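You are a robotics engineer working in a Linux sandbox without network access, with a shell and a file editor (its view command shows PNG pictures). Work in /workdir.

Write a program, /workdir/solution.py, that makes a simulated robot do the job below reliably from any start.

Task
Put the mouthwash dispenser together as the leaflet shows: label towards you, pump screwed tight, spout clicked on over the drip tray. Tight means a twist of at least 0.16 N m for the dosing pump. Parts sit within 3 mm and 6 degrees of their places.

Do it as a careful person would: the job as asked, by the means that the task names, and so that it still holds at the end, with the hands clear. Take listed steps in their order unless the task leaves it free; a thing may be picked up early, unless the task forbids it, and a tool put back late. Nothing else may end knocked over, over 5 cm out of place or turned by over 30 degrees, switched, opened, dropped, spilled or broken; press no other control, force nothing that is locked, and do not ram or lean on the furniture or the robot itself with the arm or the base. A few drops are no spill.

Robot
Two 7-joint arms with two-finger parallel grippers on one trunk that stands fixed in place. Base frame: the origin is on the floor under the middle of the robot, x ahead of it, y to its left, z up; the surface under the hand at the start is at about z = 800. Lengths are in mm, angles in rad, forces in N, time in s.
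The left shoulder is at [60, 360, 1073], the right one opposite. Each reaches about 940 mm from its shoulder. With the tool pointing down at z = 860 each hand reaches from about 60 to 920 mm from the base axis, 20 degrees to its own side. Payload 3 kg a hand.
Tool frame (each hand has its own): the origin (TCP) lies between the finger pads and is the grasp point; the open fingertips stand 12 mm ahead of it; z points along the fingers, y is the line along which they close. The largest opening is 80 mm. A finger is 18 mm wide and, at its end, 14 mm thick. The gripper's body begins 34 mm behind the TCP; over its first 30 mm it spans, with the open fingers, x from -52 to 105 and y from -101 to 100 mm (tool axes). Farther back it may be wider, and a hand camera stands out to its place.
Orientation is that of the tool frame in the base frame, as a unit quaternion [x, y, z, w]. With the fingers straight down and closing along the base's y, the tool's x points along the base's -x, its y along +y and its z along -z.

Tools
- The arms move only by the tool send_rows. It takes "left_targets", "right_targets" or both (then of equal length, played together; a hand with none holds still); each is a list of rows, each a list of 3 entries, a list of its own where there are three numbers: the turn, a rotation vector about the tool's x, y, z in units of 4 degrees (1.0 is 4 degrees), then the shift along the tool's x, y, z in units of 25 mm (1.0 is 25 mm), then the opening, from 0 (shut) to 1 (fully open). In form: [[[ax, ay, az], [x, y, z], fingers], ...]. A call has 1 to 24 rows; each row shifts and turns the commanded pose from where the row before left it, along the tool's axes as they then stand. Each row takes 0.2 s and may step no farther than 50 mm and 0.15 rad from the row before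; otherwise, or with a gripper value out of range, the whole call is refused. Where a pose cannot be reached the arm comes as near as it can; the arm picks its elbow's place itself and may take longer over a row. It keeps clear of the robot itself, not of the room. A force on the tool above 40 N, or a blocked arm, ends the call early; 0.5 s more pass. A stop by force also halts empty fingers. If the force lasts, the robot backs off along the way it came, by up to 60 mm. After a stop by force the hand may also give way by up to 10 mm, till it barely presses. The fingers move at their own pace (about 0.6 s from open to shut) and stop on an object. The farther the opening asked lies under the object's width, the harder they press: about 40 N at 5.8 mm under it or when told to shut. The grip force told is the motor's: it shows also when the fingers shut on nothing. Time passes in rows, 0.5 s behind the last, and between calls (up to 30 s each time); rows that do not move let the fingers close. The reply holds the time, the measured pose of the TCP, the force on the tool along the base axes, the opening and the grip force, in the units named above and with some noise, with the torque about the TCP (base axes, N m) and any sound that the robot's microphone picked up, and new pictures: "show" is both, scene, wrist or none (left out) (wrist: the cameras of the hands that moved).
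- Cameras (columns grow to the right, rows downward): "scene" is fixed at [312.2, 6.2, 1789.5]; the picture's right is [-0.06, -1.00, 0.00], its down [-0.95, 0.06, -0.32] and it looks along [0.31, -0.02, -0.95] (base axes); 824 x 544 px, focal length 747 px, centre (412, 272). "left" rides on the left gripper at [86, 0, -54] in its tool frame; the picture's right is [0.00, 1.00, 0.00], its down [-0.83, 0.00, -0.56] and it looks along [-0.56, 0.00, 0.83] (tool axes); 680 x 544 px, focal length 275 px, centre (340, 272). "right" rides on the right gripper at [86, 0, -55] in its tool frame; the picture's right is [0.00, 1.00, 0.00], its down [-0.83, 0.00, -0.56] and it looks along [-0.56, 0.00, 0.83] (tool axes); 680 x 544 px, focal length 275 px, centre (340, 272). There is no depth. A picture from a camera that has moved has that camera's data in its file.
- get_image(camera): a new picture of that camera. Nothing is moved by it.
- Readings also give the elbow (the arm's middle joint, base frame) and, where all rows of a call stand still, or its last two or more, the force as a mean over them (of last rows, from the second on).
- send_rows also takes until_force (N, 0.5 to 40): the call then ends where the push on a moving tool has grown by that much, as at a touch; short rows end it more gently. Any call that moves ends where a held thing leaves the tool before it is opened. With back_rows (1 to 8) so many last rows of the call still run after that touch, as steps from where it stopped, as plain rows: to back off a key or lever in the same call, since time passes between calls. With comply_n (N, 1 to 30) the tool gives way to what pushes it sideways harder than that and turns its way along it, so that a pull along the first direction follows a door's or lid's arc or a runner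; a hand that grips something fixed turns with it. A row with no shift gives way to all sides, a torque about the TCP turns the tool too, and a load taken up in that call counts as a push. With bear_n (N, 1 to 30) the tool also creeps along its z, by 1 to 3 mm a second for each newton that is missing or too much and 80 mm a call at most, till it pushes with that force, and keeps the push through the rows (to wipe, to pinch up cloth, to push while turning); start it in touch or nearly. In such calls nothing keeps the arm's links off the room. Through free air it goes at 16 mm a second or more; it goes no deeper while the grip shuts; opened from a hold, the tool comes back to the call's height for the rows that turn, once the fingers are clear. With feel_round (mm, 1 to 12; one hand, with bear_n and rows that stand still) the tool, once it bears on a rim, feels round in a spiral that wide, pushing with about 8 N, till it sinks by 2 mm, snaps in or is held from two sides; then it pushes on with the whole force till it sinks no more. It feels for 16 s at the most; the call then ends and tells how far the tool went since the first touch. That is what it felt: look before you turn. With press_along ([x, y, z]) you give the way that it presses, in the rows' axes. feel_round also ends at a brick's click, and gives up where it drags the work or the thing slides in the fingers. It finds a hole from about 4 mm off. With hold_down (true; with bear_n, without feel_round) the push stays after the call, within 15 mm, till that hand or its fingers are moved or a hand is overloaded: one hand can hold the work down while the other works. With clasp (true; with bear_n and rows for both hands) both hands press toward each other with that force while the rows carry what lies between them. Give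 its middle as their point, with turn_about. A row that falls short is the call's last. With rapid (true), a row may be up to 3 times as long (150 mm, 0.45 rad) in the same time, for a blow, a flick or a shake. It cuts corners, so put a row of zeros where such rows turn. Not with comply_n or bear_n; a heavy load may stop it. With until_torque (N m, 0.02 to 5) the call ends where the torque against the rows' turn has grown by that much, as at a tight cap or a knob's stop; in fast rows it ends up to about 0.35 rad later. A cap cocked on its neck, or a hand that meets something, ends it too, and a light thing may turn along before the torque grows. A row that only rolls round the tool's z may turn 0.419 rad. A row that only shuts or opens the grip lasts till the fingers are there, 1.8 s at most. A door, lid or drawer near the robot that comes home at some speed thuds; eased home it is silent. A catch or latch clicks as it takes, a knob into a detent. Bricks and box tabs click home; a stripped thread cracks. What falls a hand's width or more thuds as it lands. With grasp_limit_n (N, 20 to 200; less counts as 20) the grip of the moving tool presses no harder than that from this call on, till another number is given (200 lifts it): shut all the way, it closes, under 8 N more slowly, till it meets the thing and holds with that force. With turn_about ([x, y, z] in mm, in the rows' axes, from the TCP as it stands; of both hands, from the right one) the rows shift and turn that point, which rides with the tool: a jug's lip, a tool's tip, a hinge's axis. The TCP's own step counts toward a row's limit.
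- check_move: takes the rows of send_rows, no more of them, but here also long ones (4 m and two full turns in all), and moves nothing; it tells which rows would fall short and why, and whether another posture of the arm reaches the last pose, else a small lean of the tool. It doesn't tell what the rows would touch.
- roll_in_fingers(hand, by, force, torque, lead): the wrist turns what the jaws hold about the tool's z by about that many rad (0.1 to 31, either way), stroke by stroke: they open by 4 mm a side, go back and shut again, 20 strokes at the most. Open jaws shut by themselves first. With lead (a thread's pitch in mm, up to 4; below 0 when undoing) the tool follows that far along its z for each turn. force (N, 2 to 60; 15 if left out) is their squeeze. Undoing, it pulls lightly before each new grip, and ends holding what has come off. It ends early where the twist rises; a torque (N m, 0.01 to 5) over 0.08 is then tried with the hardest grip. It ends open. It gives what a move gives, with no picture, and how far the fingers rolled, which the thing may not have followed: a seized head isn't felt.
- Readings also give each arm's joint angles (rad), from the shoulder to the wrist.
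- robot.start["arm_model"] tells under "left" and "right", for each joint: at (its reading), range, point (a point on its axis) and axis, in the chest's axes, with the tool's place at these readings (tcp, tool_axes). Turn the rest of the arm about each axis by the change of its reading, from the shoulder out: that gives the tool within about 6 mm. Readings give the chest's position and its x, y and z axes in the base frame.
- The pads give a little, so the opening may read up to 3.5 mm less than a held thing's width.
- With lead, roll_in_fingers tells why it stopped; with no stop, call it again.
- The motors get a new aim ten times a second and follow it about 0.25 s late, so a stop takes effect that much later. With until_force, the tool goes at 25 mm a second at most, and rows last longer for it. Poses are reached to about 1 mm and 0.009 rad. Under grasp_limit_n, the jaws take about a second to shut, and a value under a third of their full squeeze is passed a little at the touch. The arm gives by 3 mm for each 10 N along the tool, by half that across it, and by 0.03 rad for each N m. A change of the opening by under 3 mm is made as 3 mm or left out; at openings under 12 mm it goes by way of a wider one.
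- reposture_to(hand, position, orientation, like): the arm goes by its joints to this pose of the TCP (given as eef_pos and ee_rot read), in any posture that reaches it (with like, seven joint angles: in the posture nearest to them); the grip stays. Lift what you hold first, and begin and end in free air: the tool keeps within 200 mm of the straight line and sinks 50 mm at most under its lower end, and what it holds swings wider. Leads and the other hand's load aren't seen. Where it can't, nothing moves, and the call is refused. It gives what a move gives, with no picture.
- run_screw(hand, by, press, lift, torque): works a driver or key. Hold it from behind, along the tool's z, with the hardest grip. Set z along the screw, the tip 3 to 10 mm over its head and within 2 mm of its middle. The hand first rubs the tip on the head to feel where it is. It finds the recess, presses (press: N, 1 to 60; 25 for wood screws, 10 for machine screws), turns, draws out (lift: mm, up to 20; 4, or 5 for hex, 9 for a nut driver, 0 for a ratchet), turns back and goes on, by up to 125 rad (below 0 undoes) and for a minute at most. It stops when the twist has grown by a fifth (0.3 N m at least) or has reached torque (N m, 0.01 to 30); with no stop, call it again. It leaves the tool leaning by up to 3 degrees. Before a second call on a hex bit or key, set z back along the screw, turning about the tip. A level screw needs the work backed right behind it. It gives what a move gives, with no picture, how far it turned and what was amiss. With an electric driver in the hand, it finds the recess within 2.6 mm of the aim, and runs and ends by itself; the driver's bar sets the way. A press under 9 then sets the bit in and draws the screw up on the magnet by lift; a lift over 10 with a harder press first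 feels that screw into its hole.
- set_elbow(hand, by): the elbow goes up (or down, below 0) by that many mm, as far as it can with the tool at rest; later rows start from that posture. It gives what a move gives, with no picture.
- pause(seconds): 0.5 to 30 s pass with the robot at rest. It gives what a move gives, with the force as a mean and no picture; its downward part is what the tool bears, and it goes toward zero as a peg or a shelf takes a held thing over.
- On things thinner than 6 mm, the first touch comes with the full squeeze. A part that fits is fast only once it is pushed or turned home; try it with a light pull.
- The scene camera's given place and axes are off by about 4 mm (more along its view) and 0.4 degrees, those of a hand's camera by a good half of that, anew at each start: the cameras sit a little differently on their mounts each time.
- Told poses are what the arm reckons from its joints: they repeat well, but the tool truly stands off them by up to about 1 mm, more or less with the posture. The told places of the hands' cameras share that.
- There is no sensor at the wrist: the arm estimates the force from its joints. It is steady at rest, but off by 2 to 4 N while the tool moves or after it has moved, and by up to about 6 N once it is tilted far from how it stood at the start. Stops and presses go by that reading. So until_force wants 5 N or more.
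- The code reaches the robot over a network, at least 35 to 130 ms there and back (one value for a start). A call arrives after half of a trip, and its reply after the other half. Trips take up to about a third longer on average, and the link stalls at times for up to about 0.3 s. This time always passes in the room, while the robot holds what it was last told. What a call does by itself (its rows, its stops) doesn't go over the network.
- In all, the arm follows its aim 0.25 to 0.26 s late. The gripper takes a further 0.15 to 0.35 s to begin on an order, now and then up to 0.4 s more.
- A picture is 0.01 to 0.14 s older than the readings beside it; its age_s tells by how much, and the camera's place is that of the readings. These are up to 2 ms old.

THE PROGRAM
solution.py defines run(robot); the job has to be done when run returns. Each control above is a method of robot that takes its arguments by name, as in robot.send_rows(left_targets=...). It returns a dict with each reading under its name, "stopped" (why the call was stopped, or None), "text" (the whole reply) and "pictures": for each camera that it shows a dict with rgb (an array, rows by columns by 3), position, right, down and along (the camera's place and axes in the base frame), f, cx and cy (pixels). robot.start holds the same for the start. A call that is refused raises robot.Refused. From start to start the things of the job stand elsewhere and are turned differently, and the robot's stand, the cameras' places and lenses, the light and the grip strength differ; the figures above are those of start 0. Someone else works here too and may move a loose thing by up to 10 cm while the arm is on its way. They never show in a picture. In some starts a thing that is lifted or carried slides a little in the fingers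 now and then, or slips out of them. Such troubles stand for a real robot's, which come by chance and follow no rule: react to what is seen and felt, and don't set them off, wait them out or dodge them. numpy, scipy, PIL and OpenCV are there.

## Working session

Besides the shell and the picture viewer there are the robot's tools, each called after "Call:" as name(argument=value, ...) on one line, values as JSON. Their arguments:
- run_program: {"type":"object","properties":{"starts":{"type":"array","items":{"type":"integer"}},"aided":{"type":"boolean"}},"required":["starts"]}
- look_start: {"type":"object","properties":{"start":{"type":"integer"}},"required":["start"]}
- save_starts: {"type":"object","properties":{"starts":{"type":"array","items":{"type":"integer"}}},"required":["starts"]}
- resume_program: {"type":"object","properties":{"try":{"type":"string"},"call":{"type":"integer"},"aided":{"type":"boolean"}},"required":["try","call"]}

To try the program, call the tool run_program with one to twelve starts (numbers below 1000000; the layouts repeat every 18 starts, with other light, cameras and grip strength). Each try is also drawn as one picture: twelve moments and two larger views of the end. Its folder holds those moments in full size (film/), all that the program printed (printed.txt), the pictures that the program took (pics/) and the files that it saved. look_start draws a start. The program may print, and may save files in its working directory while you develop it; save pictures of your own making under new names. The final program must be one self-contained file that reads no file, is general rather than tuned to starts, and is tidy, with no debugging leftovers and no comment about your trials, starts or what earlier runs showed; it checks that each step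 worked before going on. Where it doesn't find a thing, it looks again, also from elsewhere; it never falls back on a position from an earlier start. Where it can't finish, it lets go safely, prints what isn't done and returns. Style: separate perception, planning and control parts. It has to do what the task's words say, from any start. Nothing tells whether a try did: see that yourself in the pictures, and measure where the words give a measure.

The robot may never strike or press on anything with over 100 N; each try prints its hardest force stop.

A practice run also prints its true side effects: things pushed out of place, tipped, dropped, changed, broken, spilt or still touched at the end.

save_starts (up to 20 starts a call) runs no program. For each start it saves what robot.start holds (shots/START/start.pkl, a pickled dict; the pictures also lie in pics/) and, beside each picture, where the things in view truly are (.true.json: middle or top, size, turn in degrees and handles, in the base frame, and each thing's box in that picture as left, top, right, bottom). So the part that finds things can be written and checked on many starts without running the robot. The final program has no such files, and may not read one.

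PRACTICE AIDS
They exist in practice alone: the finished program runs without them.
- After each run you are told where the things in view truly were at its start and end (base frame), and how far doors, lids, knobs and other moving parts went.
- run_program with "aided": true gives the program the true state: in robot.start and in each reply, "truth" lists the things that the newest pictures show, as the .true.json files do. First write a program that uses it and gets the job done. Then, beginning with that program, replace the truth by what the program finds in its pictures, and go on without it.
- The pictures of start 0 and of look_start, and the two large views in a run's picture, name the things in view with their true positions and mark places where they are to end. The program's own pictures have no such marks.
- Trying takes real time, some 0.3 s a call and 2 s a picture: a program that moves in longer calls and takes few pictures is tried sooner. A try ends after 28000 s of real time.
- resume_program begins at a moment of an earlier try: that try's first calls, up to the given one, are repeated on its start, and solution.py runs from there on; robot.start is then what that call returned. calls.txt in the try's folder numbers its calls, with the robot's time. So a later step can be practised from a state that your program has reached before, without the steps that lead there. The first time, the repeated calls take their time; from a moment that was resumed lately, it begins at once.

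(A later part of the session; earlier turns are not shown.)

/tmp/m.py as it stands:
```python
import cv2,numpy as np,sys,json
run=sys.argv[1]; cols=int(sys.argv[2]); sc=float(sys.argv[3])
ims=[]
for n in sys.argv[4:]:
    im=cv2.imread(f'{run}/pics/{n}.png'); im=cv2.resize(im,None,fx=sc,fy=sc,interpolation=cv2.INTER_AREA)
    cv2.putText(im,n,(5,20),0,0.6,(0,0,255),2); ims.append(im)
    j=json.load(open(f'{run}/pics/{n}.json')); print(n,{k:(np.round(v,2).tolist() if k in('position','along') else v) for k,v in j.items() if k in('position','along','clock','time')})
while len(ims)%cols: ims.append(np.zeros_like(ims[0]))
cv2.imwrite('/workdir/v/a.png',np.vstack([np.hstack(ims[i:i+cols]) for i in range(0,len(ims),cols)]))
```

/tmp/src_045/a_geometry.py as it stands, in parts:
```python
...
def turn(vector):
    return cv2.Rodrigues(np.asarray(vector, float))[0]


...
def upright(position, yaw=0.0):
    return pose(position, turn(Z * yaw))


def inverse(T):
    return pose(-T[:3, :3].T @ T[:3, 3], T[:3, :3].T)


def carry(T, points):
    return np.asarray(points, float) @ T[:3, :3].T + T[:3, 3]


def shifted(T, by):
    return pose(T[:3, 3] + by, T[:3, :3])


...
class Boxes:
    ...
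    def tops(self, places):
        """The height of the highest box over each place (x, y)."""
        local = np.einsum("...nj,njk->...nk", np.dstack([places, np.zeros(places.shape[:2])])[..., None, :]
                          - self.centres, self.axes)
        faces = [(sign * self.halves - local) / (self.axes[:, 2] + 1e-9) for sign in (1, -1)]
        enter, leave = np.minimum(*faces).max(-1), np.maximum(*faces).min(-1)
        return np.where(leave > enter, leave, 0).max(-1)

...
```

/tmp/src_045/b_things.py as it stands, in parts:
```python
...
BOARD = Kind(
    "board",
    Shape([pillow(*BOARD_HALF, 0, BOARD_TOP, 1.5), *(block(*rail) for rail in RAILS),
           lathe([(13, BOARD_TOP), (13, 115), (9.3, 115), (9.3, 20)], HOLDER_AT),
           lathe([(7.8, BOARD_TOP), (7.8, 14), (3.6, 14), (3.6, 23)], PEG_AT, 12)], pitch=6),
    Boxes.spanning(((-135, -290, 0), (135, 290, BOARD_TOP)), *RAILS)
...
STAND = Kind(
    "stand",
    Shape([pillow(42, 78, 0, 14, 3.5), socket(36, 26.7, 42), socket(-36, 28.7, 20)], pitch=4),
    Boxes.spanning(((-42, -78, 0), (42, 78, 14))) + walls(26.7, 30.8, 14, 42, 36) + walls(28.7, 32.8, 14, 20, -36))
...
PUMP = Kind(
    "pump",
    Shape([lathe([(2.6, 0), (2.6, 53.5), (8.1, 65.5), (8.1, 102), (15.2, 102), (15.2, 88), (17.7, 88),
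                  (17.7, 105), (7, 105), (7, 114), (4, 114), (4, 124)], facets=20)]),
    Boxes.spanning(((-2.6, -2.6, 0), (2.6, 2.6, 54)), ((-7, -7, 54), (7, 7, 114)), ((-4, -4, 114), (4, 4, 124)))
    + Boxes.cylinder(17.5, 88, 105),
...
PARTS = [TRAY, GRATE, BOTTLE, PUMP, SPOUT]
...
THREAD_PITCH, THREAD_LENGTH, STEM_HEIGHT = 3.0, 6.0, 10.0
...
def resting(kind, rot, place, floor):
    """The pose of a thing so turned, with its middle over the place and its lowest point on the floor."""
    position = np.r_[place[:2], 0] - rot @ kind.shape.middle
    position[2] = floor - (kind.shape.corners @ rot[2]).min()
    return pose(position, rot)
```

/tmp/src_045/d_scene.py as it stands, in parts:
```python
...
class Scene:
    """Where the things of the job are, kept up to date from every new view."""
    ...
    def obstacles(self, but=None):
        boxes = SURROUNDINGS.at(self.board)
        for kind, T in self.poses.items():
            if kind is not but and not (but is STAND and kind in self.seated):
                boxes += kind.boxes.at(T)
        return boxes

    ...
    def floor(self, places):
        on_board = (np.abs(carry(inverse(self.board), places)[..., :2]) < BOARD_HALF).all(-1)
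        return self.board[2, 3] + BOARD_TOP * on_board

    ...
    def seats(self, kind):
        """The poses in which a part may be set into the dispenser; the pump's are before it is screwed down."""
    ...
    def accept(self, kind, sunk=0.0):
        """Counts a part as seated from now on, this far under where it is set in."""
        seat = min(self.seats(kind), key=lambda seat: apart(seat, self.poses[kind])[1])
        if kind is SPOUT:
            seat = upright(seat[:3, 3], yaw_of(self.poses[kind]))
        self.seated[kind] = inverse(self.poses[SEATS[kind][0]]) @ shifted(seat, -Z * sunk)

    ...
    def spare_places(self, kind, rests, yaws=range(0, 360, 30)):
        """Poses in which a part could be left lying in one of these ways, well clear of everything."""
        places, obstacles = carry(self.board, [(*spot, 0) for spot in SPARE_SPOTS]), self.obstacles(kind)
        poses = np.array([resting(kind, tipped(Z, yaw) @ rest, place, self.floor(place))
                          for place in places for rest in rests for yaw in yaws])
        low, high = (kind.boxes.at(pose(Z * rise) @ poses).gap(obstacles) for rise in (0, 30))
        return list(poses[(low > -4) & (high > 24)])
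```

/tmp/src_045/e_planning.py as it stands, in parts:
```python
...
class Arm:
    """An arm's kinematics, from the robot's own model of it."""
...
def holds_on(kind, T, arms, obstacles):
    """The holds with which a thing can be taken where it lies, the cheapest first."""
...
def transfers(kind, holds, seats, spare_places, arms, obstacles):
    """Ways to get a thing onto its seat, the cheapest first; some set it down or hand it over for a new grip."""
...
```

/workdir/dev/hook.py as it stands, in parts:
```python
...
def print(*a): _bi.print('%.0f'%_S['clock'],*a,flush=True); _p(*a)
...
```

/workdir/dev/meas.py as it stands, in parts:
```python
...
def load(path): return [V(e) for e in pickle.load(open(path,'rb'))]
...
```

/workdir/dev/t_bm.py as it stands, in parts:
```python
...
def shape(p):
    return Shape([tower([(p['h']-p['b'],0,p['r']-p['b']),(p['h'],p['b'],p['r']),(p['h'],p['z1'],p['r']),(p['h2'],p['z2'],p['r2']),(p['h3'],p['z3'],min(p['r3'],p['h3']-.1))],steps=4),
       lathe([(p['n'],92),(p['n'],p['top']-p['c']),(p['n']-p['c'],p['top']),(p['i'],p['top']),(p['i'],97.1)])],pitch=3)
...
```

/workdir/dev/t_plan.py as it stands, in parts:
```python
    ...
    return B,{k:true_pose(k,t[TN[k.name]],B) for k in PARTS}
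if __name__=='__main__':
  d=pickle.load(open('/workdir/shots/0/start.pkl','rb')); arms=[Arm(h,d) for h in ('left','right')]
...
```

```bash
cd /workdir && cat src/b_things.py; cat dev/t_why2.py; cat dev/t_mc.py
```

```text
# ======================================================================================
# The things of the job, each in its own frame with z up as it stands in the dispenser
# ======================================================================================

@dataclass(eq=False)
class Kind:
    name: str
    shape: Shape
    boxes: Boxes
    colour: str = "pale"                                  # teal, green, slate or pale
    rests: list = field(default_factory=lambda: [np.eye(3)])  # how it can lie, the usual way first
    symmetry: int = 1                                     # like positions about z; 0 if it is round
    lookalikes: list = field(default_factory=list)        # own poses that a fit may be taken in by
    overturned: np.ndarray = None                         # an own pose that looks much the same the other way up,
    telltale: tuple = ()                                  # and a box round the edges that tell the two apart
    slots: list = field(default_factory=list)             # openings that show from above


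def socket(centre_y, inner, top):
    return tower([(inner + 4.1, 14, 0), (inner + 4.1, top, 0), (inner + 2, top, 0),
                  (inner, top - 2, 0), (inner, 14.01, 0)], (0, centre_y))


def walls(inner, outer, low, high, centre_y=0):
    spans = [((-outer, inner, low), (outer, outer, high)), ((-outer, -outer, low), (outer, -inner, high)),
             ((inner, -outer, low), (outer, outer, high)), ((-outer, -outer, low), (-inner, outer, high))]
    return Boxes.spanning(*spans).at(pose((0, centre_y, 0)))


def tipped(axis, degrees):
    return turn(axis * degrees * DEG)


BOARD_HALF, BOARD_TOP = np.array([135, 290]), 9
RAILS = [((-100, y - 3.8, BOARD_TOP), (-40, y + 3.8, 16)) for y in (-185, -155)]
HOLDER_AT, PEG_AT = (48.5, -229), (80, -60.5)
HOLDER = Shape([lathe([(13, BOARD_TOP), (13, 115), (9.3, 115), (9.3, 20)], HOLDER_AT, 12)], pitch=4)
BOARD = Kind(
    "board",
    Shape([pillow(*BOARD_HALF, 0, BOARD_TOP, 1.5), *(block(*rail) for rail in RAILS),
           lathe([(13, BOARD_TOP), (13, 115), (9.3, 115), (9.3, 20)], HOLDER_AT),
           lathe([(7.8, BOARD_TOP), (7.8, 14), (3.6, 14), (3.6, 23)], PEG_AT, 12)], pitch=6),
    Boxes.spanning(((-135, -290, 0), (135, 290, BOARD_TOP)), *RAILS)
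    + Boxes.cylinder(14, 0, 115, HOLDER_AT) + Boxes.cylinder(8, 0, 23, PEG_AT), colour="slate")

# Round the board: the table, the leaflet on its easel, the wall, and the zones where other things are kept.
EASEL = pose((146, 0, 0), tipped(Y, 35))
LEAFLET = Shape([carry(EASEL, block((0, -212, 0), (2, 212, 330)))], pitch=50)
SURROUNDINGS = (
    Boxes.spanning(((-500, -900, -50), (400, 900, 0)), ((335, -900, 0), (400, 900, 900)),
                   ((140, 245, 0), (400, 420, 150)), ((-5, 420, 0), (160, 900, 100)),
                   ((160, 420, 0), (400, 900, 275)), ((210, -375, 0), (400, -245, 118)),
                   ((135, -900, 0), (400, -380, 72)))
    + Boxes.spanning(((0, -212, 0), (200, 212, 330))).at(EASEL))

STAND = Kind(
    "stand",
    Shape([pillow(42, 78, 0, 14, 3.5), socket(36, 26.7, 42), socket(-36, 28.7, 20)], pitch=4),
    Boxes.spanning(((-42, -78, 0), (42, 78, 14))) + walls(26.7, 30.8, 14, 42, 36) + walls(28.7, 32.8, 14, 20, -36))

POSTS = [(np.minimum(a, b), np.maximum(a, b)) for a, b in
         (((24.8 * x, 24.8 * y, 4), (18.2 * x, 18.2 * y, 15)) for x in (1, -1) for y in (1, -1))]
TRAY = Kind(
    "tray",
    Shape([tower([(26.9, 0, 0.1), (27.9, 1, 1), (27.9, 21, 1), (27.6, 21.7, 0.7), (26.9, 22, 0.1),
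                  (25.3, 22, 0.01), (24.8, 21.5, 0.01), (24.8, 4, 0.01)], steps=2),
           *(block(*post) for post in POSTS)]),
    Boxes.spanning(((-28, -28, 0), (28, 28, 4)), *POSTS) + walls(24.8, 28, 0, 22),
    colour="teal", symmetry=4, rests=[np.eye(3), tipped(Y, 180), tipped(Y, 90)],
    overturned=pose((0, 0, 22), tipped(X, 180)), telltale=((-25, -25, 0), (25, 25, 22)))

SLOTS = [np.array([(-17.8, y - 1.1, 2.8), (15.8, y - 1.1, 2.8), (15.8, y + 1.1, 2.8), (-17.8, y + 1.1, 2.8)])
         for y in range(-18, 19, 6)]
PLATE, TAB = ((-24.4, -24.4, 0), (24.4, 24.4, 2.8)), ((19.6, -12, 2.8), (22.2, 12, 22))
GRATE = Kind(
    "grate",
    Shape([block(*PLATE), block(*TAB)], [(slot[k - 1] - depth * Z, slot[k] - depth * Z, face) for slot in SLOTS
                                         for k in range(4) for depth, face in ((0, Z), (2.8, -Z))]),
    Boxes.spanning(PLATE, TAB),
    rests=[np.eye(3), tipped(Y, 156.5), tipped(Y, 96.5)], slots=SLOTS,
    lookalikes=[*(pose(shift) for shift in (6 * Y, -6 * Y, 2.5 * X, -2.5 * X)), upright((-2, 0, 0), np.pi)],
    overturned=pose((0, 0, 2.8), tipped(X, 180)), telltale=((0, -13, 3), (25, 13, 23)))

LABEL = np.array([(-26, y, z) for y in np.linspace(-13, 13, 5) for z in np.linspace(48, 72, 5)])
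BOTTLE = Kind(
    "bottle",
    Shape([tower([(22.6, 0, 4.5), (25.6, 3, 7.5), (25.6, 83.7, 7.5), (24.5, 87.2, 10.6), (12.1, 97.5, 10.2)], steps=4),
           lathe([(13.8, 92), (13.8, 112.4), (12.8, 113.4), (10, 113.4), (10, 97.6)])], pitch=3),
    Boxes.spanning(((-26, -26, 0), (26, 26, 88)), ((-19, -19, 88), (19, 19, 94))) + Boxes.cylinder(13.8, 94, 113),
    colour="green", symmetry=4, rests=[np.eye(3), tipped(Y, 90)])

PUMP = Kind(
    "pump",
    Shape([lathe([(2.6, 0), (2.6, 53.5), (8.1, 65.5), (8.1, 102), (15.2, 102), (15.2, 88), (17.7, 88),
                  (17.7, 105), (7, 105), (7, 114), (4, 114), (4, 124)], facets=20)]),
    Boxes.spanning(((-2.6, -2.6, 0), (2.6, 2.6, 54)), ((-7, -7, 54), (7, 7, 114)), ((-4, -4, 114), (4, 4, 124)))
    + Boxes.cylinder(17.5, 88, 105),
    symmetry=0, rests=[tipped(Y, 80.3), tipped(Y, 87), tipped(Y, 74)])

BORE = lathe([(4.3, 0)], facets=12)[0]
SPOUT = Kind(
    "spout",
    Shape([lathe([(8, 0), (8, 11), (15, 11), (15, 20.5), (13.5, 22)]), pillow(30, 5.1, 14, 20, 1.2, (40, 0)),
           lathe([(2.6, 7), (2.6, 14.1)], (65, 0), 8)], [(BORE[k - 1], BORE[k], -Z) for k in range(len(BORE))]),
    Boxes.spanning(((-7, -7, 0), (7, 7, 11)), ((12, -5, 14), (70, 5, 20)), ((62, -3, 7), (68, 3, 14)))
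    + Boxes.cylinder(15, 11, 22),
    colour="teal",
    rests=[tipped(Y, 7), tipped(Y, 181), *(tipped(Y, 8) @ tipped(X, roll) for roll in (58, -58, 90, -90))],
    lookalikes=[nudged(np.eye(4), (0, 0, 0, *(axis * 8 * DEG)), (0, 0, 17)) for axis in (X, -X, Y, -Y)])

PARTS = [TRAY, GRATE, BOTTLE, PUMP, SPOUT]

# Each part's seat: what it sits on, and its place in the frame of that.
SEATS = {TRAY: (STAND, (0, -36, 14)), GRATE: (TRAY, (0, 0, 15)), BOTTLE: (STAND, (0, 36, 14)),
         PUMP: (BOTTLE, (0, 0, 11)), SPOUT: (PUMP, (0, 0, 114))}
THREAD_PITCH, THREAD_LENGTH, STEM_HEIGHT = 3.0, 6.0, 10.0

# The hand, in the tool frame. A finger is given as it stands when the hand is shut.
FULL_OPENING = 80.0
FINGER = Shape([np.array([ring(half, (outer - inner) / 2, z, centre=(0, (outer + inner) / 2)) for half, inner, outer, z
                          in ((12, 6, 29, -36), (10.5, 4, 17, -10), (10, -0.8, 16, -8), (10, -0.8, 15, 13))])])
PAD_OUTLINE = np.array([[(9.45, 2.5, 8.95), (9.45, 9, 8.95)], [(9.45, 9, 8.95), (9.45, 9, -5.85)],
                        [(9.45, 8, -5.85), (-7.6, 8, -5.85)], [(-7.6, 8, -5.85), (-7.6, 1, -5.85)]])
PALM = Shape([block((-19, -104, -100), (19, 104, -33))], pitch=50)
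FINGER_BOXES = Boxes.spanning(((-9, 0, -9), (9, 14.5, 12)), ((-10, 4, -20), (10, 21, -9)),
                              ((-11, 8, -34), (11, 27, -20)))
HAND_BOXES = Boxes.spanning(((-23, -103, -64), (23, 102, -34)), ((-32, -105, -150), (32, 102, -64)),
                            ((-52, -17, -84), (-23, 17, -44)), ((74, -17, -82), (108, 17, -44)),
                            ((23, -8, -108), (80, 8, -66)), ((-46, -46, -260), (46, 46, -100)))


def finger_poses(opening):
    return [upright((0, opening / 2, 0)), upright((0, -opening / 2, 0), np.pi)]


def pads(opening):
    """The edges of the two dark finger pads that a hand's camera sees."""
    return Shape([], [(*(line + Y * opening / 2) * (1, side, 1), X) for line in PAD_OUTLINE for side in (1, -1)], 0.7)


def finger_boxes(opening):
    one, other = finger_poses(opening)
    return FINGER_BOXES.at(one) + FINGER_BOXES.at(other)


def attitudes(kind, step):
    """Every way a thing can be tipped, one step apart, but for those that look the same."""
    span, rots = 2 * np.pi / kind.symmetry if kind.symmetry else 0, []
    for slope in np.arange(0, np.pi, step):
        count = max(1, round(span * np.sin(slope) / step))
        rots += [turn(Y * slope) @ turn(Z * span * k / count) for k in range(count)]
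    return rots


def resting(kind, rot, place, floor):
    """The pose of a thing so turned, with its middle over the place and its lowest point on the floor."""
    position = np.r_[place[:2], 0] - rot @ kind.shape.middle
    position[2] = floor - (kind.shape.corners @ rot[2]).min()
    return pose(position, rot)
import sys
src=open('/workdir/dev/t_plan.py').read().split("if __name__")[0]; exec(src)
d=pickle.load(open('/workdir/shots/0/start.pkl','rb')); arms=[Arm(h,d) for h in ('left','right')]
for s,kind in [(12,GRATE),(8,SPOUT),(2,PUMP)]:
    B,P=layout(s); P[STAND]=B@STAND_ON_BOARD
    for k in PARTS:
        if k is kind: break
        base,off=SEATS[k]; P[k]=pose(carry(P[base],off))
    obs=(SURROUNDINGS+BOARD.boxes).at(B); names=['table','wall','jug','mug','l2','roll','stamp','leaflet','board','rail','rail']+['holder']*4+['peg']*4
    for k,T in P.items():
        if k is not kind: obs=obs+k.boxes.at(T); names+=[k.name]*len(k.boxes.halves)
    print(s,kind.name,P[kind][:3,2].round(2)*100)
    g=GRIPS[kind]; tools=P[kind]@np.array([x.tool for x in g]); lean=np.degrees(np.arccos(-tools[:,2,2]))
    G=[];F=[]
    for j in range(len(names)):
        o=Boxes(obs.centres[j:j+1],obs.axes[j:j+1],obs.halves[j:j+1])
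        G.append(np.min([HAND_BOXES.at(drawn_back(tools,b)).gap(o) for b in (0,12,25,45,70)],0))
        F.append([min(finger_boxes(x.opening).at(drawn_back(t[None],b)).gap(o)[0] for b in (0,25)) for x,t in zip(g,tools)] if names[j] in('board','holder','table') else np.full(len(g),25))
    G=np.array(G);F=np.array(F)
    reach=np.min([a.strain(tools,obs) for a in arms],0); free=np.min([a.strain(tools,Boxes.spanning(((0,0,0),(1,1,1)))) for a in arms],0)
    sc=np.minimum(G.min(0)-3.5,F.min(0)-.9)
    for k in np.argsort(-sc)[:10]:
        print('  w%.0f lean %.0f az %.0f head %.0f body %.1f %s fing %.1f %s reach %.1f free %.1f'%(g[k].width,lean[k],np.degrees(np.arctan2(tools[k,1,2],tools[k,0,2])),np.degrees(heading(tools[k])),G[:,k].min(),names[G[:,k].argmin()],F[:,k].min(),names[F[:,k].argmin()],reach[k],free[k]))
import sys
src=open('/workdir/dev/t_plan.py').read().split("if __name__")[0]; exec(src)
d=pickle.load(open('/workdir/shots/0/start.pkl','rb')); arms=[Arm(h,d) for h in ('left','right')]
rng=np.random.default_rng(0); n=bad=0
for rep in range(3):
  for s in range(18):
    B,P=layout(s); P[STAND]=B@STAND_ON_BOARD
    for kind in PARTS:
        obs=(SURROUNDINGS+BOARD.boxes).at(B)
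        for k,T in P.items():
            if k is not kind: obs=obs+k.boxes.at(T)
        for _ in range(100):
            a=rng.uniform(0,7); c=carry(P[kind],kind.shape.middle)+rng.uniform(40,100)*np.array([np.cos(a),np.sin(a),0])
            T=resting(kind,turn(Z*rng.uniform(-.6,.6))@P[kind][:3,:3],c,800); Q=carry(T,kind.shape.points); T=shifted(T,Z*(floor_at(B,Q)-Q[:,2]).max())
            if kind.boxes.at(shifted(T,Z*9)).gap(obs)[0]>6: break
        h=holds_on(kind,T,arms,obs); n+=1
        if not h: bad+=1; print(s,kind.name,'none',carry(inverse(B),c),B[:3,3])
        base,off=SEATS[kind]; P[kind]=pose(carry(P[base],off))
print(n,bad)
```

```bash
cd /workdir && cat src/d_scene.py
```

```text
# ======================================================================================
# Perception: what is where
# ======================================================================================

TABLE_HEIGHT = 800.0
WORK_AREA = np.array([270, 430])     # half sizes, round the board's middle
SPARE_SPOTS = [(-215, -110), (-215, 110), (-45, 205)]     # on and by the board, in its frame
MEETING_SPOTS = [(-120, y, z) for y in (-140, 0, 140) for z in (110, 160, 220)]
NEAR = 280.0                         # from this far a camera shows a part well
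CERTAIN, CONVINCING, DOUBTFUL = 0.65, 0.45, 0.33   # agreements: no need to search on, found, and gone if under

# How far a part may be from its seat and count as set in: sideways, upwards and in angle.
# The pump can't but find the neck's middle, and it and the spout are driven home afterwards.
SEATED_WITHIN = {TRAY: (3.5, 2.2, 4.5 * DEG), GRATE: (3.5, 2.5, 4.5 * DEG), BOTTLE: (3.5, 2.5, 4.5 * DEG),
                 PUMP: (9.0, 10.0, 10 * DEG), SPOUT: (3.5, 4.0, 4.5 * DEG)}

# How far a fit may move a thing: mm along x, y, z and rad about them. IN_JAWS is in the tool's axes.
WIDE = (8, 8, 8, 0.3, 0.3, 0.3)
LOOSE = (6, 6, 5, 0.2, 0.2, 0.2)
LEVEL = (20, 20, 0.4, 0.006, 0.006, 0.1)
IN_JAWS = (4, 1.5, 4, 0.1, 0.15, 0.1)
SNUG = (0.4, 0.4, 0.4, 0.015, 0.015, 0.015)
PLAY = (1.5, 1.5, 1, 0.01, 0.01, 0.03)
SWIVEL = (2, 2, 1, 0.01, 0.01, 0.1)
SEATED = (0.25, 0.25, 0.25, 0.004, 0.004, 0.01)

# How a thing may have moved in the jaws, the likeliest first: turns (degrees about the tool's axes) and a shift.
SLIDES = [(lattice((0, 10, 0), 2.5), 7), (lattice((9, 3, 9), 3), 2), (lattice((0, 10, 0), 5), 44),
          (lattice((0, 60, 0), 5), 20), (lattice((36, 24, 36), 12), 6)]


def mosaic(maps, unseen=0.0):
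    """The weighted mean of (map, weight) pairs from several views."""
    values, weights = np.array(maps).transpose(1, 0, 2, 3)
    return (np.sum(values * weights, 0) + 0.04 * unseen) / (np.sum(weights, 0) + 0.04)


def canonical(kind, T):
    """Of the poses that look the same, a round thing's with its y level and a square one's with the least yaw."""
    if kind.symmetry == 0 and tilt_of(T) > 30 * DEG:
        across = unit(np.cross(Z, T[:3, 2]))
        return pose(T[:3, 3], np.c_[np.cross(across, T[:3, 2]), across, T[:3, 2]])
    return T


@dataclass
class Sighting:
    pose: np.ndarray
    agreement: float
    weight: float         # grows with the length of the edges that agree


def weightiest(sightings):
    return max(sightings, key=lambda sighting: sighting.weight, default=None)


class Scene:
    """Where the things of the job are, kept up to date from every new view."""

    def __init__(self):
        self.poses = {}                # a thing that is held or was never seen has none
        self.missing = {kind: [] for kind in (STAND, *PARTS)}   # things to be found, with the views since they went
        self.seated = {}               # for each part that is in its seat, its pose in the frame of what it sits on
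        self.faces = np.zeros((4, 2))  # for each side of the bottle: how much of it looked pale, and how much was seen

    @property
    def board(self):
        return self.poses[BOARD]

    def obstacles(self, but=None):
        boxes = SURROUNDINGS.at(self.board)
        for kind, T in self.poses.items():
            if kind is not but and not (but is STAND and kind in self.seated):
                boxes += kind.boxes.at(T)
        return boxes

    def knows(self, kind):
        """Whether a thing's pose can be relied on; the seated parts go with the stand."""
        return kind in self.poses and kind not in self.missing and not (STAND in self.missing and kind in self.seated)

    def covers(self, but):
        things = [(kind.shape, self.poses[kind]) for kind in (STAND, *PARTS) if kind is not but and self.knows(kind)]
        return [(HOLDER, self.board), (LEAFLET, self.board), *things]

    def floor(self, places):
        on_board = (np.abs(carry(inverse(self.board), places)[..., :2]) < BOARD_HALF).all(-1)
        return self.board[2, 3] + BOARD_TOP * on_board

    def clearest(self, kind, T, views, count=4):
        """The views that would show the most of a thing at this pose."""
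        shown = [view.edges(kind.shape, T, self.covers(kind)).lengths.sum() for view in views]
        return [views[k] for k in np.argsort(shown)[::-1][:count] if shown[k] > 60]

    def find_board(self, views):
        ground = level_grid((700, 0), (450, 650), 5.0, TABLE_HEIGHT + BOARD_TOP)
        flat = mosaic([from_above(view, BOARD.colour, ground) for view in views], unseen=0.5)
        response, yaws = likeness(flat, blob_filter(footprint(BOARD, 5.0), 2), np.arange(-60, 61, 4) * DEG)
        guesses = []
        for cell in peaks(response, ground, 2):
            poses = [upright((*ground[cell][:2], TABLE_HEIGHT), yaws[cell] + a * DEG) for a in range(-4, 5)]
            guesses += search(BOARD.shape, poses, lattice((25, 25, 0), 5), views, grain=3, count=1)
        if not guesses:
            return False
        T, score = best_fit(BOARD, guesses, views, (10, 10, 3, 0.003, 0.003, 0.05))
        if score > 0.25:
            self.poses[BOARD] = T
        return BOARD in self.poses

    def calibrate(self, views):
        """Finds how the cameras are turned on the hands, from views of the board and the stand from many sides."""
        leeway = (10, 10, 3, 0.002, 0.002, 0.05)
        board = fit(BOARD.shape, self.board, views, leeway, spreads=(6, 4, 3, 2))
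        stand = upright(self.poses[STAND][:3, 3], yaw_of(self.poses[STAND]))
        stand = search(STAND.shape, [stand], lattice((4, 4, 4), 1.0), views, count=1)[0]
        board, stand = fit_with_lenses((BOARD.shape, STAND.shape), (board, stand), views, leeway)
        self.poses.update({BOARD: board, STAND: stand})

    def proposals(self, kind, views):
        """Places in the work area that look like the thing from above, the likeliest first."""
        cell = 1.0 if kind.slots else 2.0
        lying = resting(kind, kind.rests[0], self.board[:3, 3], self.board[2, 3] + BOARD_TOP)
        height = carry(lying, kind.slots[0][0] if kind.slots else kind.shape.middle)[2]
        ground = level_grid(self.board[:2, 3], WORK_AREA, cell, height)
        maps = [from_above(view, kind.colour, ground, self.covers(kind)) for view in views]
        image, yaws = footprint(kind, cell), np.arange(0, 360 / max(kind.symmetry, 1), 8) * DEG
        if kind.colour == "pale":
            outline, slack = contrast(image, 2), np.ones((int(14 / cell),) * 2)
            outline /= np.abs(outline).sum()
            yaws = yaws[yaws < np.pi] if kind.slots else yaws
            response = mosaic([(cv2.dilate(likeness(np.tanh(contrast(flat, 2) / 0.04) * (seen > 0), outline, yaws)[0],
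                                           slack), seen) for flat, seen in maps])
            response = cv2.GaussianBlur(response, (0, 0), 3 / cell)
        else:
            response = likeness(mosaic(maps), blob_filter(image, 6), yaws)[0]
        probes = np.tile(np.eye(4), (60 * 90, 1, 1))
        probes[:, :3, 3] = cv2.resize(ground, (60, 90)).reshape(-1, 3)
        probes[:, 2, 3] = self.board[2, 3] + 22
        free = Boxes.spanning((-np.ones(3), np.ones(3))).at(probes).gap(self.obstacles(kind), 2) > 1
        response *= cv2.resize(free.reshape(90, 60).astype(np.float32), response.shape[::-1]) ** 2
        return [ground[cell] for cell in peaks(response, ground, 4)]

    def sighting(self, kind, guesses, views):
        """The best of these guesses, fitted; it counts for less if it hovers, is sunk in something or shows little."""
        views, covers = self.clearest(kind, guesses[0], views), self.covers(kind)
        if not views:
            return Sighting(guesses[0], 0.0, 0.0)
        T, score = best_fit(kind, guesses, views, LOOSE, covers)
        if not self.sits(kind, T):
            score -= 0.04 * max(abs(kind.boxes.at(T).gap(self.obstacles(kind))[0]) - 3.5, 0)
        length = np.mean([view.edges(kind.shape, T, covers).spans.sum() for view in views])
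        usual = kind.shape.lengths[kind.shape.showing(kind.shape.middle + (60, 40, 200) @ kind.rests[0])].sum()
        score *= min(length / (0.45 * usual), 1)
        return Sighting(T, score, (score - DOUBTFUL) * length)

    def let_down(self, kind, rots, place, reach):
        """For a thing turned in each of these ways: a pose at the place, and shifts that lay it on what is about."""
        half, cell = reach + kind.shape.radius + 3, 1.5
        heights = self.obstacles(kind).tops(level_grid(place[:2], (half, half), cell, 0)[..., :2])
        spots, poses, shifts = lattice((reach, reach, 0), 3), [], []
        for rot in rots:
            T = resting(kind, rot, place, 0)
            points = carry(T, kind.shape.points[::len(kind.shape.points) // 150 + 1])
            cells = ((points[:, :2] + spots[:, None, :2] - place[:2] + half) / cell + 0.5).astype(int)
            lifts = (heights[cells[..., 1], cells[..., 0]] - points[:, 2]).max(1)
            poses.append(shifted(T, Z * np.median(lifts)))
            shifts.append(spots + Z * np.clip(lifts - np.median(lifts), -70, 70)[:, None])
        return poses, np.array(shifts)

    def examine(self, kind, place, rests, views):
        """The best sighting of a thing that lies near a place in about one of these ways."""
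        rots = [turn(Z * yaw * DEG) @ rest for rest in rests
                for yaw in range(0, 360 // max(kind.symmetry * (abs(rest[2, 2]) > 0.999), 1), 12)]
        poses, shifts = self.let_down(kind, rots, place, 0.45 * kind.shape.radius + 15)
        near, covers = self.clearest(kind, poses[0], views, 3), self.covers(kind)
        if not near:
            return Sighting(poses[0], 0.0, 0.0)
        guesses = [fit(kind.shape, T, near, WIDE, covers, spreads=(6, 5, 4, 3, 2, 1.5))
                   for T in search(kind.shape, poses, shifts, near, covers, 1.5, min(6 + 6 * len(rests), 120), 6)]
        guesses.sort(key=lambda T: -(agreement(kind, T, near, covers) or 0))
        return self.sighting(kind, guesses[:4], views)

    def sightings(self, kind, views, discounted):
        """Ever more thorough searches: in its seat, lying as usual, lying in another way, leaning on something."""
        places, found = self.proposals(kind, views), []
        if kind in self.poses:
            places.insert(0, carry(self.poses[kind], kind.shape.middle))
        if self.can_seat(kind):
            places += [carry(self.poses[STAND], SEATS[part][1]) for part in (TRAY, BOTTLE)]
            yield self.sighting(kind, self.seats(kind)[:1], views)
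        for rests in filter(None, (kind.rests[:1], kind.rests[1:])):
            for place in places:
                found.append(self.examine(kind, place, rests, discounted))
                yield found[-1]
        if kind in self.poses and kind in PARTS:
            middle = carry(weightiest(found).pose, kind.shape.middle)
            for place in [middle, places[0]][:1 + (np.linalg.norm((middle - places[0])[:2]) > 15)]:
                yield self.examine(kind, place, attitudes(kind, 24 * DEG), discounted)

    def find(self, kind):
        """Searches the views for a missing thing; a doubtful sighting is kept as a place to look at."""
        views, found = self.missing[kind], []
        discounted = [view.discounting([(BOARD.shape, self.board), *self.covers(kind)]) for view in views]
        for sighting in self.sightings(kind, views, discounted):
            found.append(sighting)
            if sighting.agreement > CERTAIN:
                break
        best = weightiest(found)
        if best is None or best.agreement < DOUBTFUL:
            return False
        middle = carry(best.pose, kind.shape.middle)
        if len(kind.rests) > 1:
            best = weightiest([best, self.examine(kind, middle, kind.rests[1:], discounted)])
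        if kind.telltale:
            near, twin = self.clearest(kind, best.pose, discounted), best.pose @ kind.overturned
            best = max(best, self.sighting(kind, [twin], discounted),
                       key=lambda sighting: way_up_evidence(kind, sighting.pose, near, self.covers(kind)))
        close = sum(np.linalg.norm(view.camera[:3, 3] - middle) < NEAR for view in views)
        if best.agreement < (CONVINCING if close > 2 else CERTAIN):
            self.poses[kind] = canonical(kind, best.pose)
            return False
        self.put(kind, best.pose)
        if kind is STAND:
            self.confirm(views)
        if kind is BOTTLE:
            self.faces[:] = 0
            for view in views:
                self.read_label(view)
        return True

    def put(self, kind, T):
        """Notes a thing's pose, and with it those of the parts that sit on it."""
        self.poses[kind] = canonical(kind, T)
        self.missing.pop(kind, None)
        for part, on_parent in self.seated.items():
            if SEATS[part][0] is kind:
                self.put(part, T @ on_parent)

    def lose(self, kind, views=()):
        """Marks a thing as missing, and with a part those that sit on it; their last poses are still kept clear of."""
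        self.missing[kind] = list(views)
        self.seated.pop(kind, None)
        for part in [part for part in self.seated if SEATS[part][0] is kind is not STAND]:
            self.lose(part, views)

    def observe(self, view):
        for views in self.missing.values():
            views[:] = [*views[-7:], view]
        for kind in (STAND, *PARTS):
            if self.knows(kind):
                self.track(kind, view)
        if self.knows(BOTTLE):
            self.read_label(view)

    def shown(self, kind, view):
        """The share of a thing's edges that a view shows from near by."""
        T, eye = self.poses[kind], view.camera[:3, 3]
        if np.linalg.norm(carry(T, kind.shape.middle) - eye) > NEAR:
            return 0.0
        facing = kind.shape.showing(carry(inverse(T), eye))
        return len(view.edges(kind.shape, T, self.covers(kind)).points) / max(len(facing), 1)

    def track(self, kind, view):
        """Refines a thing's pose by a new view, or notices that it has gone."""
        fixed = kind is STAND or kind in self.seated
        if self.shown(kind, view) < (0.25 if fixed else 0.6):
            return
        T, score = refit(kind, self.poses[kind], view, *((SEATED, LEVEL) if fixed else (SNUG, LOOSE)),
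                         self.covers(kind))
        moved = np.linalg.norm(carry(T, kind.shape.middle) - carry(self.poses[kind], kind.shape.middle))
        if score >= DOUBTFUL and moved < (2 if kind in self.seated else 9):
            self.put(kind, T)
        elif kind not in self.seated:
            self.lose(kind, [view])

    def confirm(self, views):
        """Checks the seated parts against fresh views; one that they don't bear out is counted missing.
        A part that is seen in its seat vouches for the one that it sits on and partly hides."""
        vouched_for, doubted = set(), []
        for kind in [kind for kind in reversed(PARTS) if kind in self.seated]:
            if kind in vouched_for or self.bear_out(kind, self.clearest(kind, self.poses[kind], views, 3)):
                vouched_for.add(SEATS[kind][0])
            else:
                doubted.append(kind)
        for kind in doubted:
            self.lose(kind, views)

    def bear_out(self, kind, views):
        T, covers = self.poses[kind], self.covers(kind)
        if kind is TRAY and GRATE not in self.seated and way_up_evidence(kind, T, views, covers) < 0:
            return False
        scores = [agreement(kind, fit(kind.shape, T, [view], PLAY, covers), [view], covers) or 0.0 for view in views]
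        return not scores or np.mean(scores) > (DOUBTFUL + CONVINCING) / 2

    def swivelled(self, kind, views):
        """A seated part's pose, with its turn about its own axis measured anew."""
        guesses = [self.poses[kind] @ upright((0, 0, 0), a * DEG) for a in range(-24, 25, 6)]
        return best_fit(kind, guesses, views, SWIVEL, self.covers(kind))[0]

    def in_jaws(self, kind, expected, view):
        """A held thing's pose in the tool frame, or None if the view doesn't show it there."""
        axes, covers = view.tool[:3, :3], self.covers(kind)
        T, score = refit(kind, view.tool @ expected, view, SNUG, IN_JAWS, covers, axes)
        for turns, reach in SLIDES:
            if score < CERTAIN:
                poses = [view.tool @ pose(rot=turn(vector * DEG)) @ inverse(view.tool) @ T for vector in turns]
                shifts = lattice((reach, 0, reach), np.clip(reach / 8, 1, 2), axes)
                guesses = search(kind.shape, poses, shifts, [view], covers, 0.7, 3, 4.0)
                rival = best_fit(kind, guesses, [view], IN_JAWS, covers, axes)
                if rival[1] > score + 0.06:
                    T, score = rival
        distance, angle = apart(T, view.tool @ expected)
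        needed = DOUBTFUL if distance < 8 and angle < 8 * DEG else (CONVINCING + CERTAIN) / 2
        return inverse(view.tool) @ T if score > needed else None

    def read_label(self, view):
        """Notes which sides of the bottle look pale, and turns its pose to have the likeliest for the label at -x."""
        for k in range(4):
            T = self.poses[BOTTLE] @ upright((0, 0, 0), k * np.pi / 2)
            points = carry(T, LABEL)
            facing = np.dot(unit(points.mean(0) - view.camera[:3, 3]), T[:3, 0])
            columns, rows = view.project(points[view.sees(points, self.covers(BOTTLE))])[0].round().astype(int).T
            if facing > 0.25:
                self.faces[k] += facing * np.array([np.sum(view.features[rows, columns, 1] > -0.25), len(rows)])
        k = np.argmax((self.faces[:, 0] + 1) / (self.faces[:, 1] + 3))
        if k:
            self.seated.pop(BOTTLE, None)
            self.poses[BOTTLE] = self.poses[BOTTLE] @ upright((0, 0, 0), k * np.pi / 2)
            self.faces = np.roll(self.faces, -k, axis=0)

    def knows_label(self):
        """Whether the label has been seen, or else all the three bare sides."""
        pale, seen = self.faces.T
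        share = np.where(seen > 4, pale / np.maximum(seen, 1), np.nan)
        return np.sum(share > 0.5) == 1 or np.sum(share < 0.25) == 3

    def seats(self, kind):
        """The poses in which a part may be set into the dispenser; the pump's are before it is screwed down."""
        parent, offset = SEATS[kind]
        place, yaw = carry(self.poses[parent], offset), yaw_of(self.poses[STAND])
        if kind is GRATE:
            yaw += wrap(yaw_of(self.poses[TRAY]) - yaw, np.pi / 2)
        turns = {TRAY: range(0, 360, 90), PUMP: range(0, 360, 15), SPOUT: [-90]}.get(kind, [0])
        return [upright(place + Z * THREAD_LENGTH * (kind is PUMP), yaw + a * DEG) for a in turns]

    def off_seat(self, kind, T):
        """How far a pose is from the part's seat: sideways, upwards, and the angle."""
        seat = min(self.seats(kind), key=lambda seat: apart(seat, T)[1])
        offset = carry(T, kind.shape.middle) - carry(seat, kind.shape.middle)
        return np.linalg.norm(offset[:2]), offset[2], apart(seat, T)[1] if kind.symmetry else tilt_of(T)

    def spout_askew(self, T):
        return wrap(yaw_of(T) - yaw_of(self.seats(SPOUT)[0]))

    def can_seat(self, kind):
        """Whether what a part sits on is in its place."""
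        return kind in SEATS and STAND not in self.missing and SEATS[kind][0] in (STAND, *self.seated)

    def sits(self, kind, T):
        if not self.can_seat(kind):
            return False
        offsets = self.off_seat(kind, T)
        return offsets[1] > -THREAD_LENGTH - 4 and all(np.less(offsets, SEATED_WITHIN[kind]))

    def accept(self, kind, sunk=0.0):
        """Counts a part as seated from now on, this far under where it is set in."""
        seat = min(self.seats(kind), key=lambda seat: apart(seat, self.poses[kind])[1])
        if kind is SPOUT:
            seat = upright(seat[:3, 3], yaw_of(self.poses[kind]))
        self.seated[kind] = inverse(self.poses[SEATS[kind][0]]) @ shifted(seat, -Z * sunk)

    def dropped(self, kind, T):
        """Where a thing that falls from this pose is to be looked for."""
        rot = T[:3, :3] if kind.symmetry else kind.rests[0]
        return self.let_down(kind, [rot], carry(T, kind.shape.middle), 0)[0][0]

    def spare_places(self, kind, rests, yaws=range(0, 360, 30)):
        """Poses in which a part could be left lying in one of these ways, well clear of everything."""
        places, obstacles = carry(self.board, [(*spot, 0) for spot in SPARE_SPOTS]), self.obstacles(kind)
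        poses = np.array([resting(kind, tipped(Z, yaw) @ rest, place, self.floor(place))
                          for place in places for rest in rests for yaw in yaws])
        low, high = (kind.boxes.at(pose(Z * rise) @ poses).gap(obstacles) for rise in (0, 30))
        return list(poses[(low > -4) & (high > 24)])
```

```bash
cd /workdir && python /tmp/m.py runs/045_start149 3 0.7 225_right 227_right 244_right 248_right 253_right 259_right
```

```text
225_right {'position': [431.7, 83.5, 970.9], 'along': [0.07, -0.08, -0.99]}
227_right {'position': [449.4, 63.8, 940.0], 'along': [0.06, -0.08, -0.99]}
244_right {'position': [505.2, -58.8, 1009.1], 'along': [0.1, 0.56, -0.83]}
248_right {'position': [419.5, 7.6, 994.3], 'along': [0.7, 0.01, -0.71]}
253_right {'position': [513.8, 39.3, 1018.3], 'along': [0.07, -0.4, -0.91]}
259_right {'position': [585.5, -57.6, 1021.3], 'along': [-0.04, 0.41, -0.91]}
```

View /workdir/v/a.png

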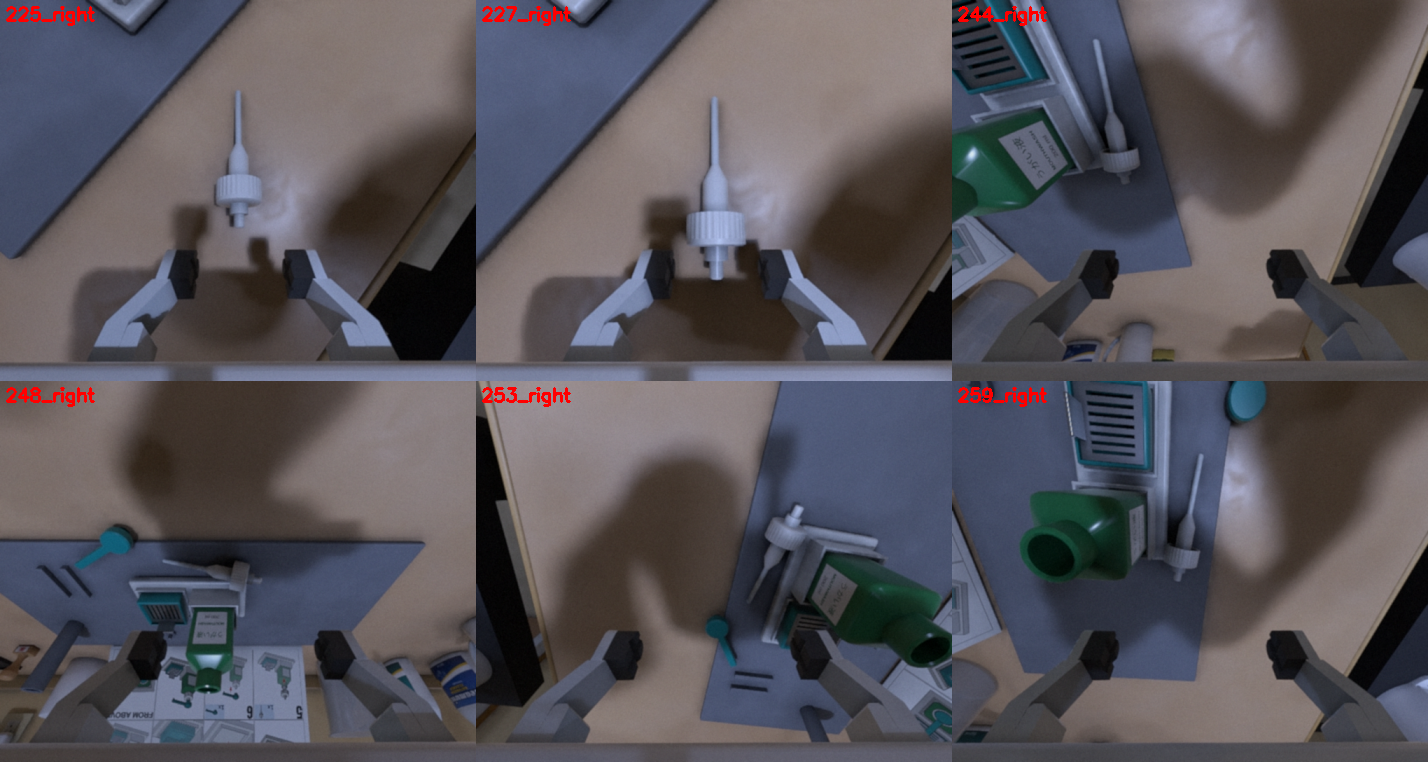

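```bash
cd /workdir && export OMP_NUM_THREADS=1 && nproc && sed -n 1,30p dev/t_plan.py; sed -n 195,222p src/a_geometry.py; cat > dev/t_near.py <<'E'
import sys,pickle,numpy as np,multiprocessing as mp,time
import glob
exec(''.join(open(f).read() for f in sorted(glob.glob('/workdir/src/*.py'))))
np.set_printoptions(precision=0,suppress=True,linewidth=200)
d=pickle.load(open('/workdir/shots/0/start.pkl','rb')); arms=[Arm(h,d) for h in ('left','right')]
def make(kind,seed):
    rng=np.random.default_rng(seed); sc=Scene()
    bx,by=rng.choice([590,640,690,740]),rng.choice([-110,-60,-10,40,90])
    sc.poses[BOARD]=upright((bx,by,800),0); sc.poses[STAND]=upright((bx-40,by,809),0); sc.missing={}
    for k in PARTS[:PARTS.index(kind)]:
        sc.poses[k]=shifted(sc.seats(k)[0],-Z*THREAD_LENGTH*(k is PUMP)); sc.accept(k,THREAD_LENGTH*(k is PUMP))
    obs=sc.obstacles(kind)
    while True:
        c=sc.poses[STAND][:3,3]+rng.uniform(-1,1,3)*(110,140,0)
        rest=kind.rests[0] if rng.random()<0.6 or kind is PUMP else kind.rests[rng.integers(len(kind.rests))]
        T=resting(kind,turn(Z*rng.uniform(0,7))@rest,c,809)
        P=carry(T,kind.shape.points)
        h=obs.tops(P[None,:,:2])[0]
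        if (h<P[:,2]+0.2).all() and sc.floor(c)>805: return sc,T
def one(a):
    kind=PARTS[a[0]]; sc,T=make(kind,a[1]); t=time.time()
    obs=sc.obstacles(kind); h=holds_on(kind,T,arms,obs)
    o=transfers(kind,h,sc.seats(kind),lambda r:sc.spare_places(kind,r),arms,obs) if h else []
    return len(h),len(o),carry(inverse(sc.poses[STAND]),carry(T,kind.shape.middle)),T[:3,2],T[:3,0],time.time()-t
if __name__=='__main__':
    n=int(sys.argv[1])
    for k in map(int,sys.argv[2:]):
        with mp.Pool() as p: r=p.map(one,[(k,s) for s in range(n)])
        print(PARTS[k].name,'no hold',sum(x[0]==0 for x in r),'no plan',sum(x[0]>0 and x[1]==0 for x in r),'of',n,'t %.1f'%np.mean([x[-1] for x in r]))
        for s,x in enumerate(r):
            if x[1]==0: print('   ',s,x[0],x[2],x[3]*100,x[4]*100)
E
time python dev/t_near.py 80 0 1 2 3 4
```

```text
1
exec(open('/workdir/dev/lib.py').read())
from scipy.optimize import linprog
def floor_at(B,p):
    q=carry(inverse(B),p); h=np.where((abs(q[...,:2])<BOARD_HALF).all(-1),9.,0.)
    for lo,hi in RAILS: h=np.where(((q[...,:2]>lo[:2])&(q[...,:2]<hi[:2])).all(-1),16.,h)
    return h+800
def true_pose(kind,t,B):
    c=np.array(t['centre'],float); yaw=t['yaw']*DEG; tl=t['tilt']*DEG
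    if kind is PUMP: R=turn(Z*(yaw+np.pi))@turn(Y*tl)
    elif kind is SPOUT: R=turn(Z*yaw)@turn(Y*tl)
    else:
        R0=turn(Z*(yaw+np.pi/2)); best=None
        for a in np.arange(0,360,10)*DEG:
            R=turn(np.array([np.cos(a),np.sin(a),0])*tl)@R0; T=pose(c-R@kind.shape.middle,R)
            P=carry(T,kind.shape.points); pen=np.maximum(floor_at(B,P)-P[:,2],0).max()+.3*abs(P[:,2].min()-t['foot_top_z'][0])
            if best is None or pen<best[0]: best=(pen,R)
        R=best[1]
    T=pose(c-R@kind.shape.middle,R); P=carry(T,kind.shape.points)
    return shifted(T,Z*max(0,(floor_at(B,P)-P[:,2]).max()))
def layout(s):
    t=LAY[s%18]; c=t['grey work board']['centre']; B=pose((c[0],c[1],800))
    return B,{k:true_pose(k,t[TN[k.name]],B) for k in PARTS}
if __name__=='__main__':
  d=pickle.load(open('/workdir/shots/0/start.pkl','rb')); arms=[Arm(h,d) for h in ('left','right')]
  for s in range(18):
    B,P=layout(s); P[STAND]=B@STAND_ON_BOARD; line=[]
    for kind in PARTS:
        t0=time.time()
        obs=(SURROUNDINGS+BOARD.boxes).at(B)
        for k,T in P.items():
        return index[~self.hides(eye, self.points[index])]


class Boxes:
    """Solid boxes for keeping clear; the arrays may have leading axes for many poses."""

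    def __init__(self, centres, axes, halves):
        self.centres, self.axes, self.halves = centres, axes, halves

    @classmethod
    def spanning(cls, *spans):
        low, high = np.array(spans, float).transpose(1, 0, 2)
        return cls((low + high) / 2, np.tile(np.eye(3), (len(low), 1, 1)), (high - low) / 2)

    @classmethod
    def cylinder(cls, radius, low, high, centre=(0, 0)):
        half = (radius, radius * np.tan(np.pi / 8), (high - low) / 2)
        axes = np.array([turn(Z * k * np.pi / 4) for k in range(4)])
        return cls(np.tile((*centre, (low + high) / 2), (4, 1)), axes, np.tile(half, (4, 1)))

    def __add__(self, other):
        return Boxes(np.concatenate([self.centres, other.centres], -2),
                     np.concatenate([self.axes, other.axes], -3), np.concatenate([self.halves, other.halves]))

    def at(self, T):
        rot = T[..., None, :3, :3]
        return Boxes((rot @ self.centres[..., None])[..., 0] + T[..., None, :3, 3], rot @ self.axes, self.halves)

tray no hold 0 no plan 0 of 80 t 0.4
grate no hold 0 no plan 0 of 80 t 0.4
bottle no hold 0 no plan 0 of 80 t 0.2
pump no hold 0 no plan 0 of 80 t 1.9
spout no hold 5 no plan 0 of 80 t 1.4
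    15 0 [ 12. 124.  11.] [40. 92.  0.] [-91.  40. -14.]
    29 0 [ 26. 135.  10.] [-25. -81.  52.] [ 92. -38. -14.]
    36 0 [-22. 110.  10.] [-54.  65.  52.] [-81. -56. -14.]
    53 0 [70. 54. 10.] [-77. -37.  52.] [-51.  85. -14.]
    65 0 [98. -1. 10.] [ 79. -33.  52.] [-30. -94. -14.]
real	3m22.724s
user	5m45.043s
sys	0m8.427s
```

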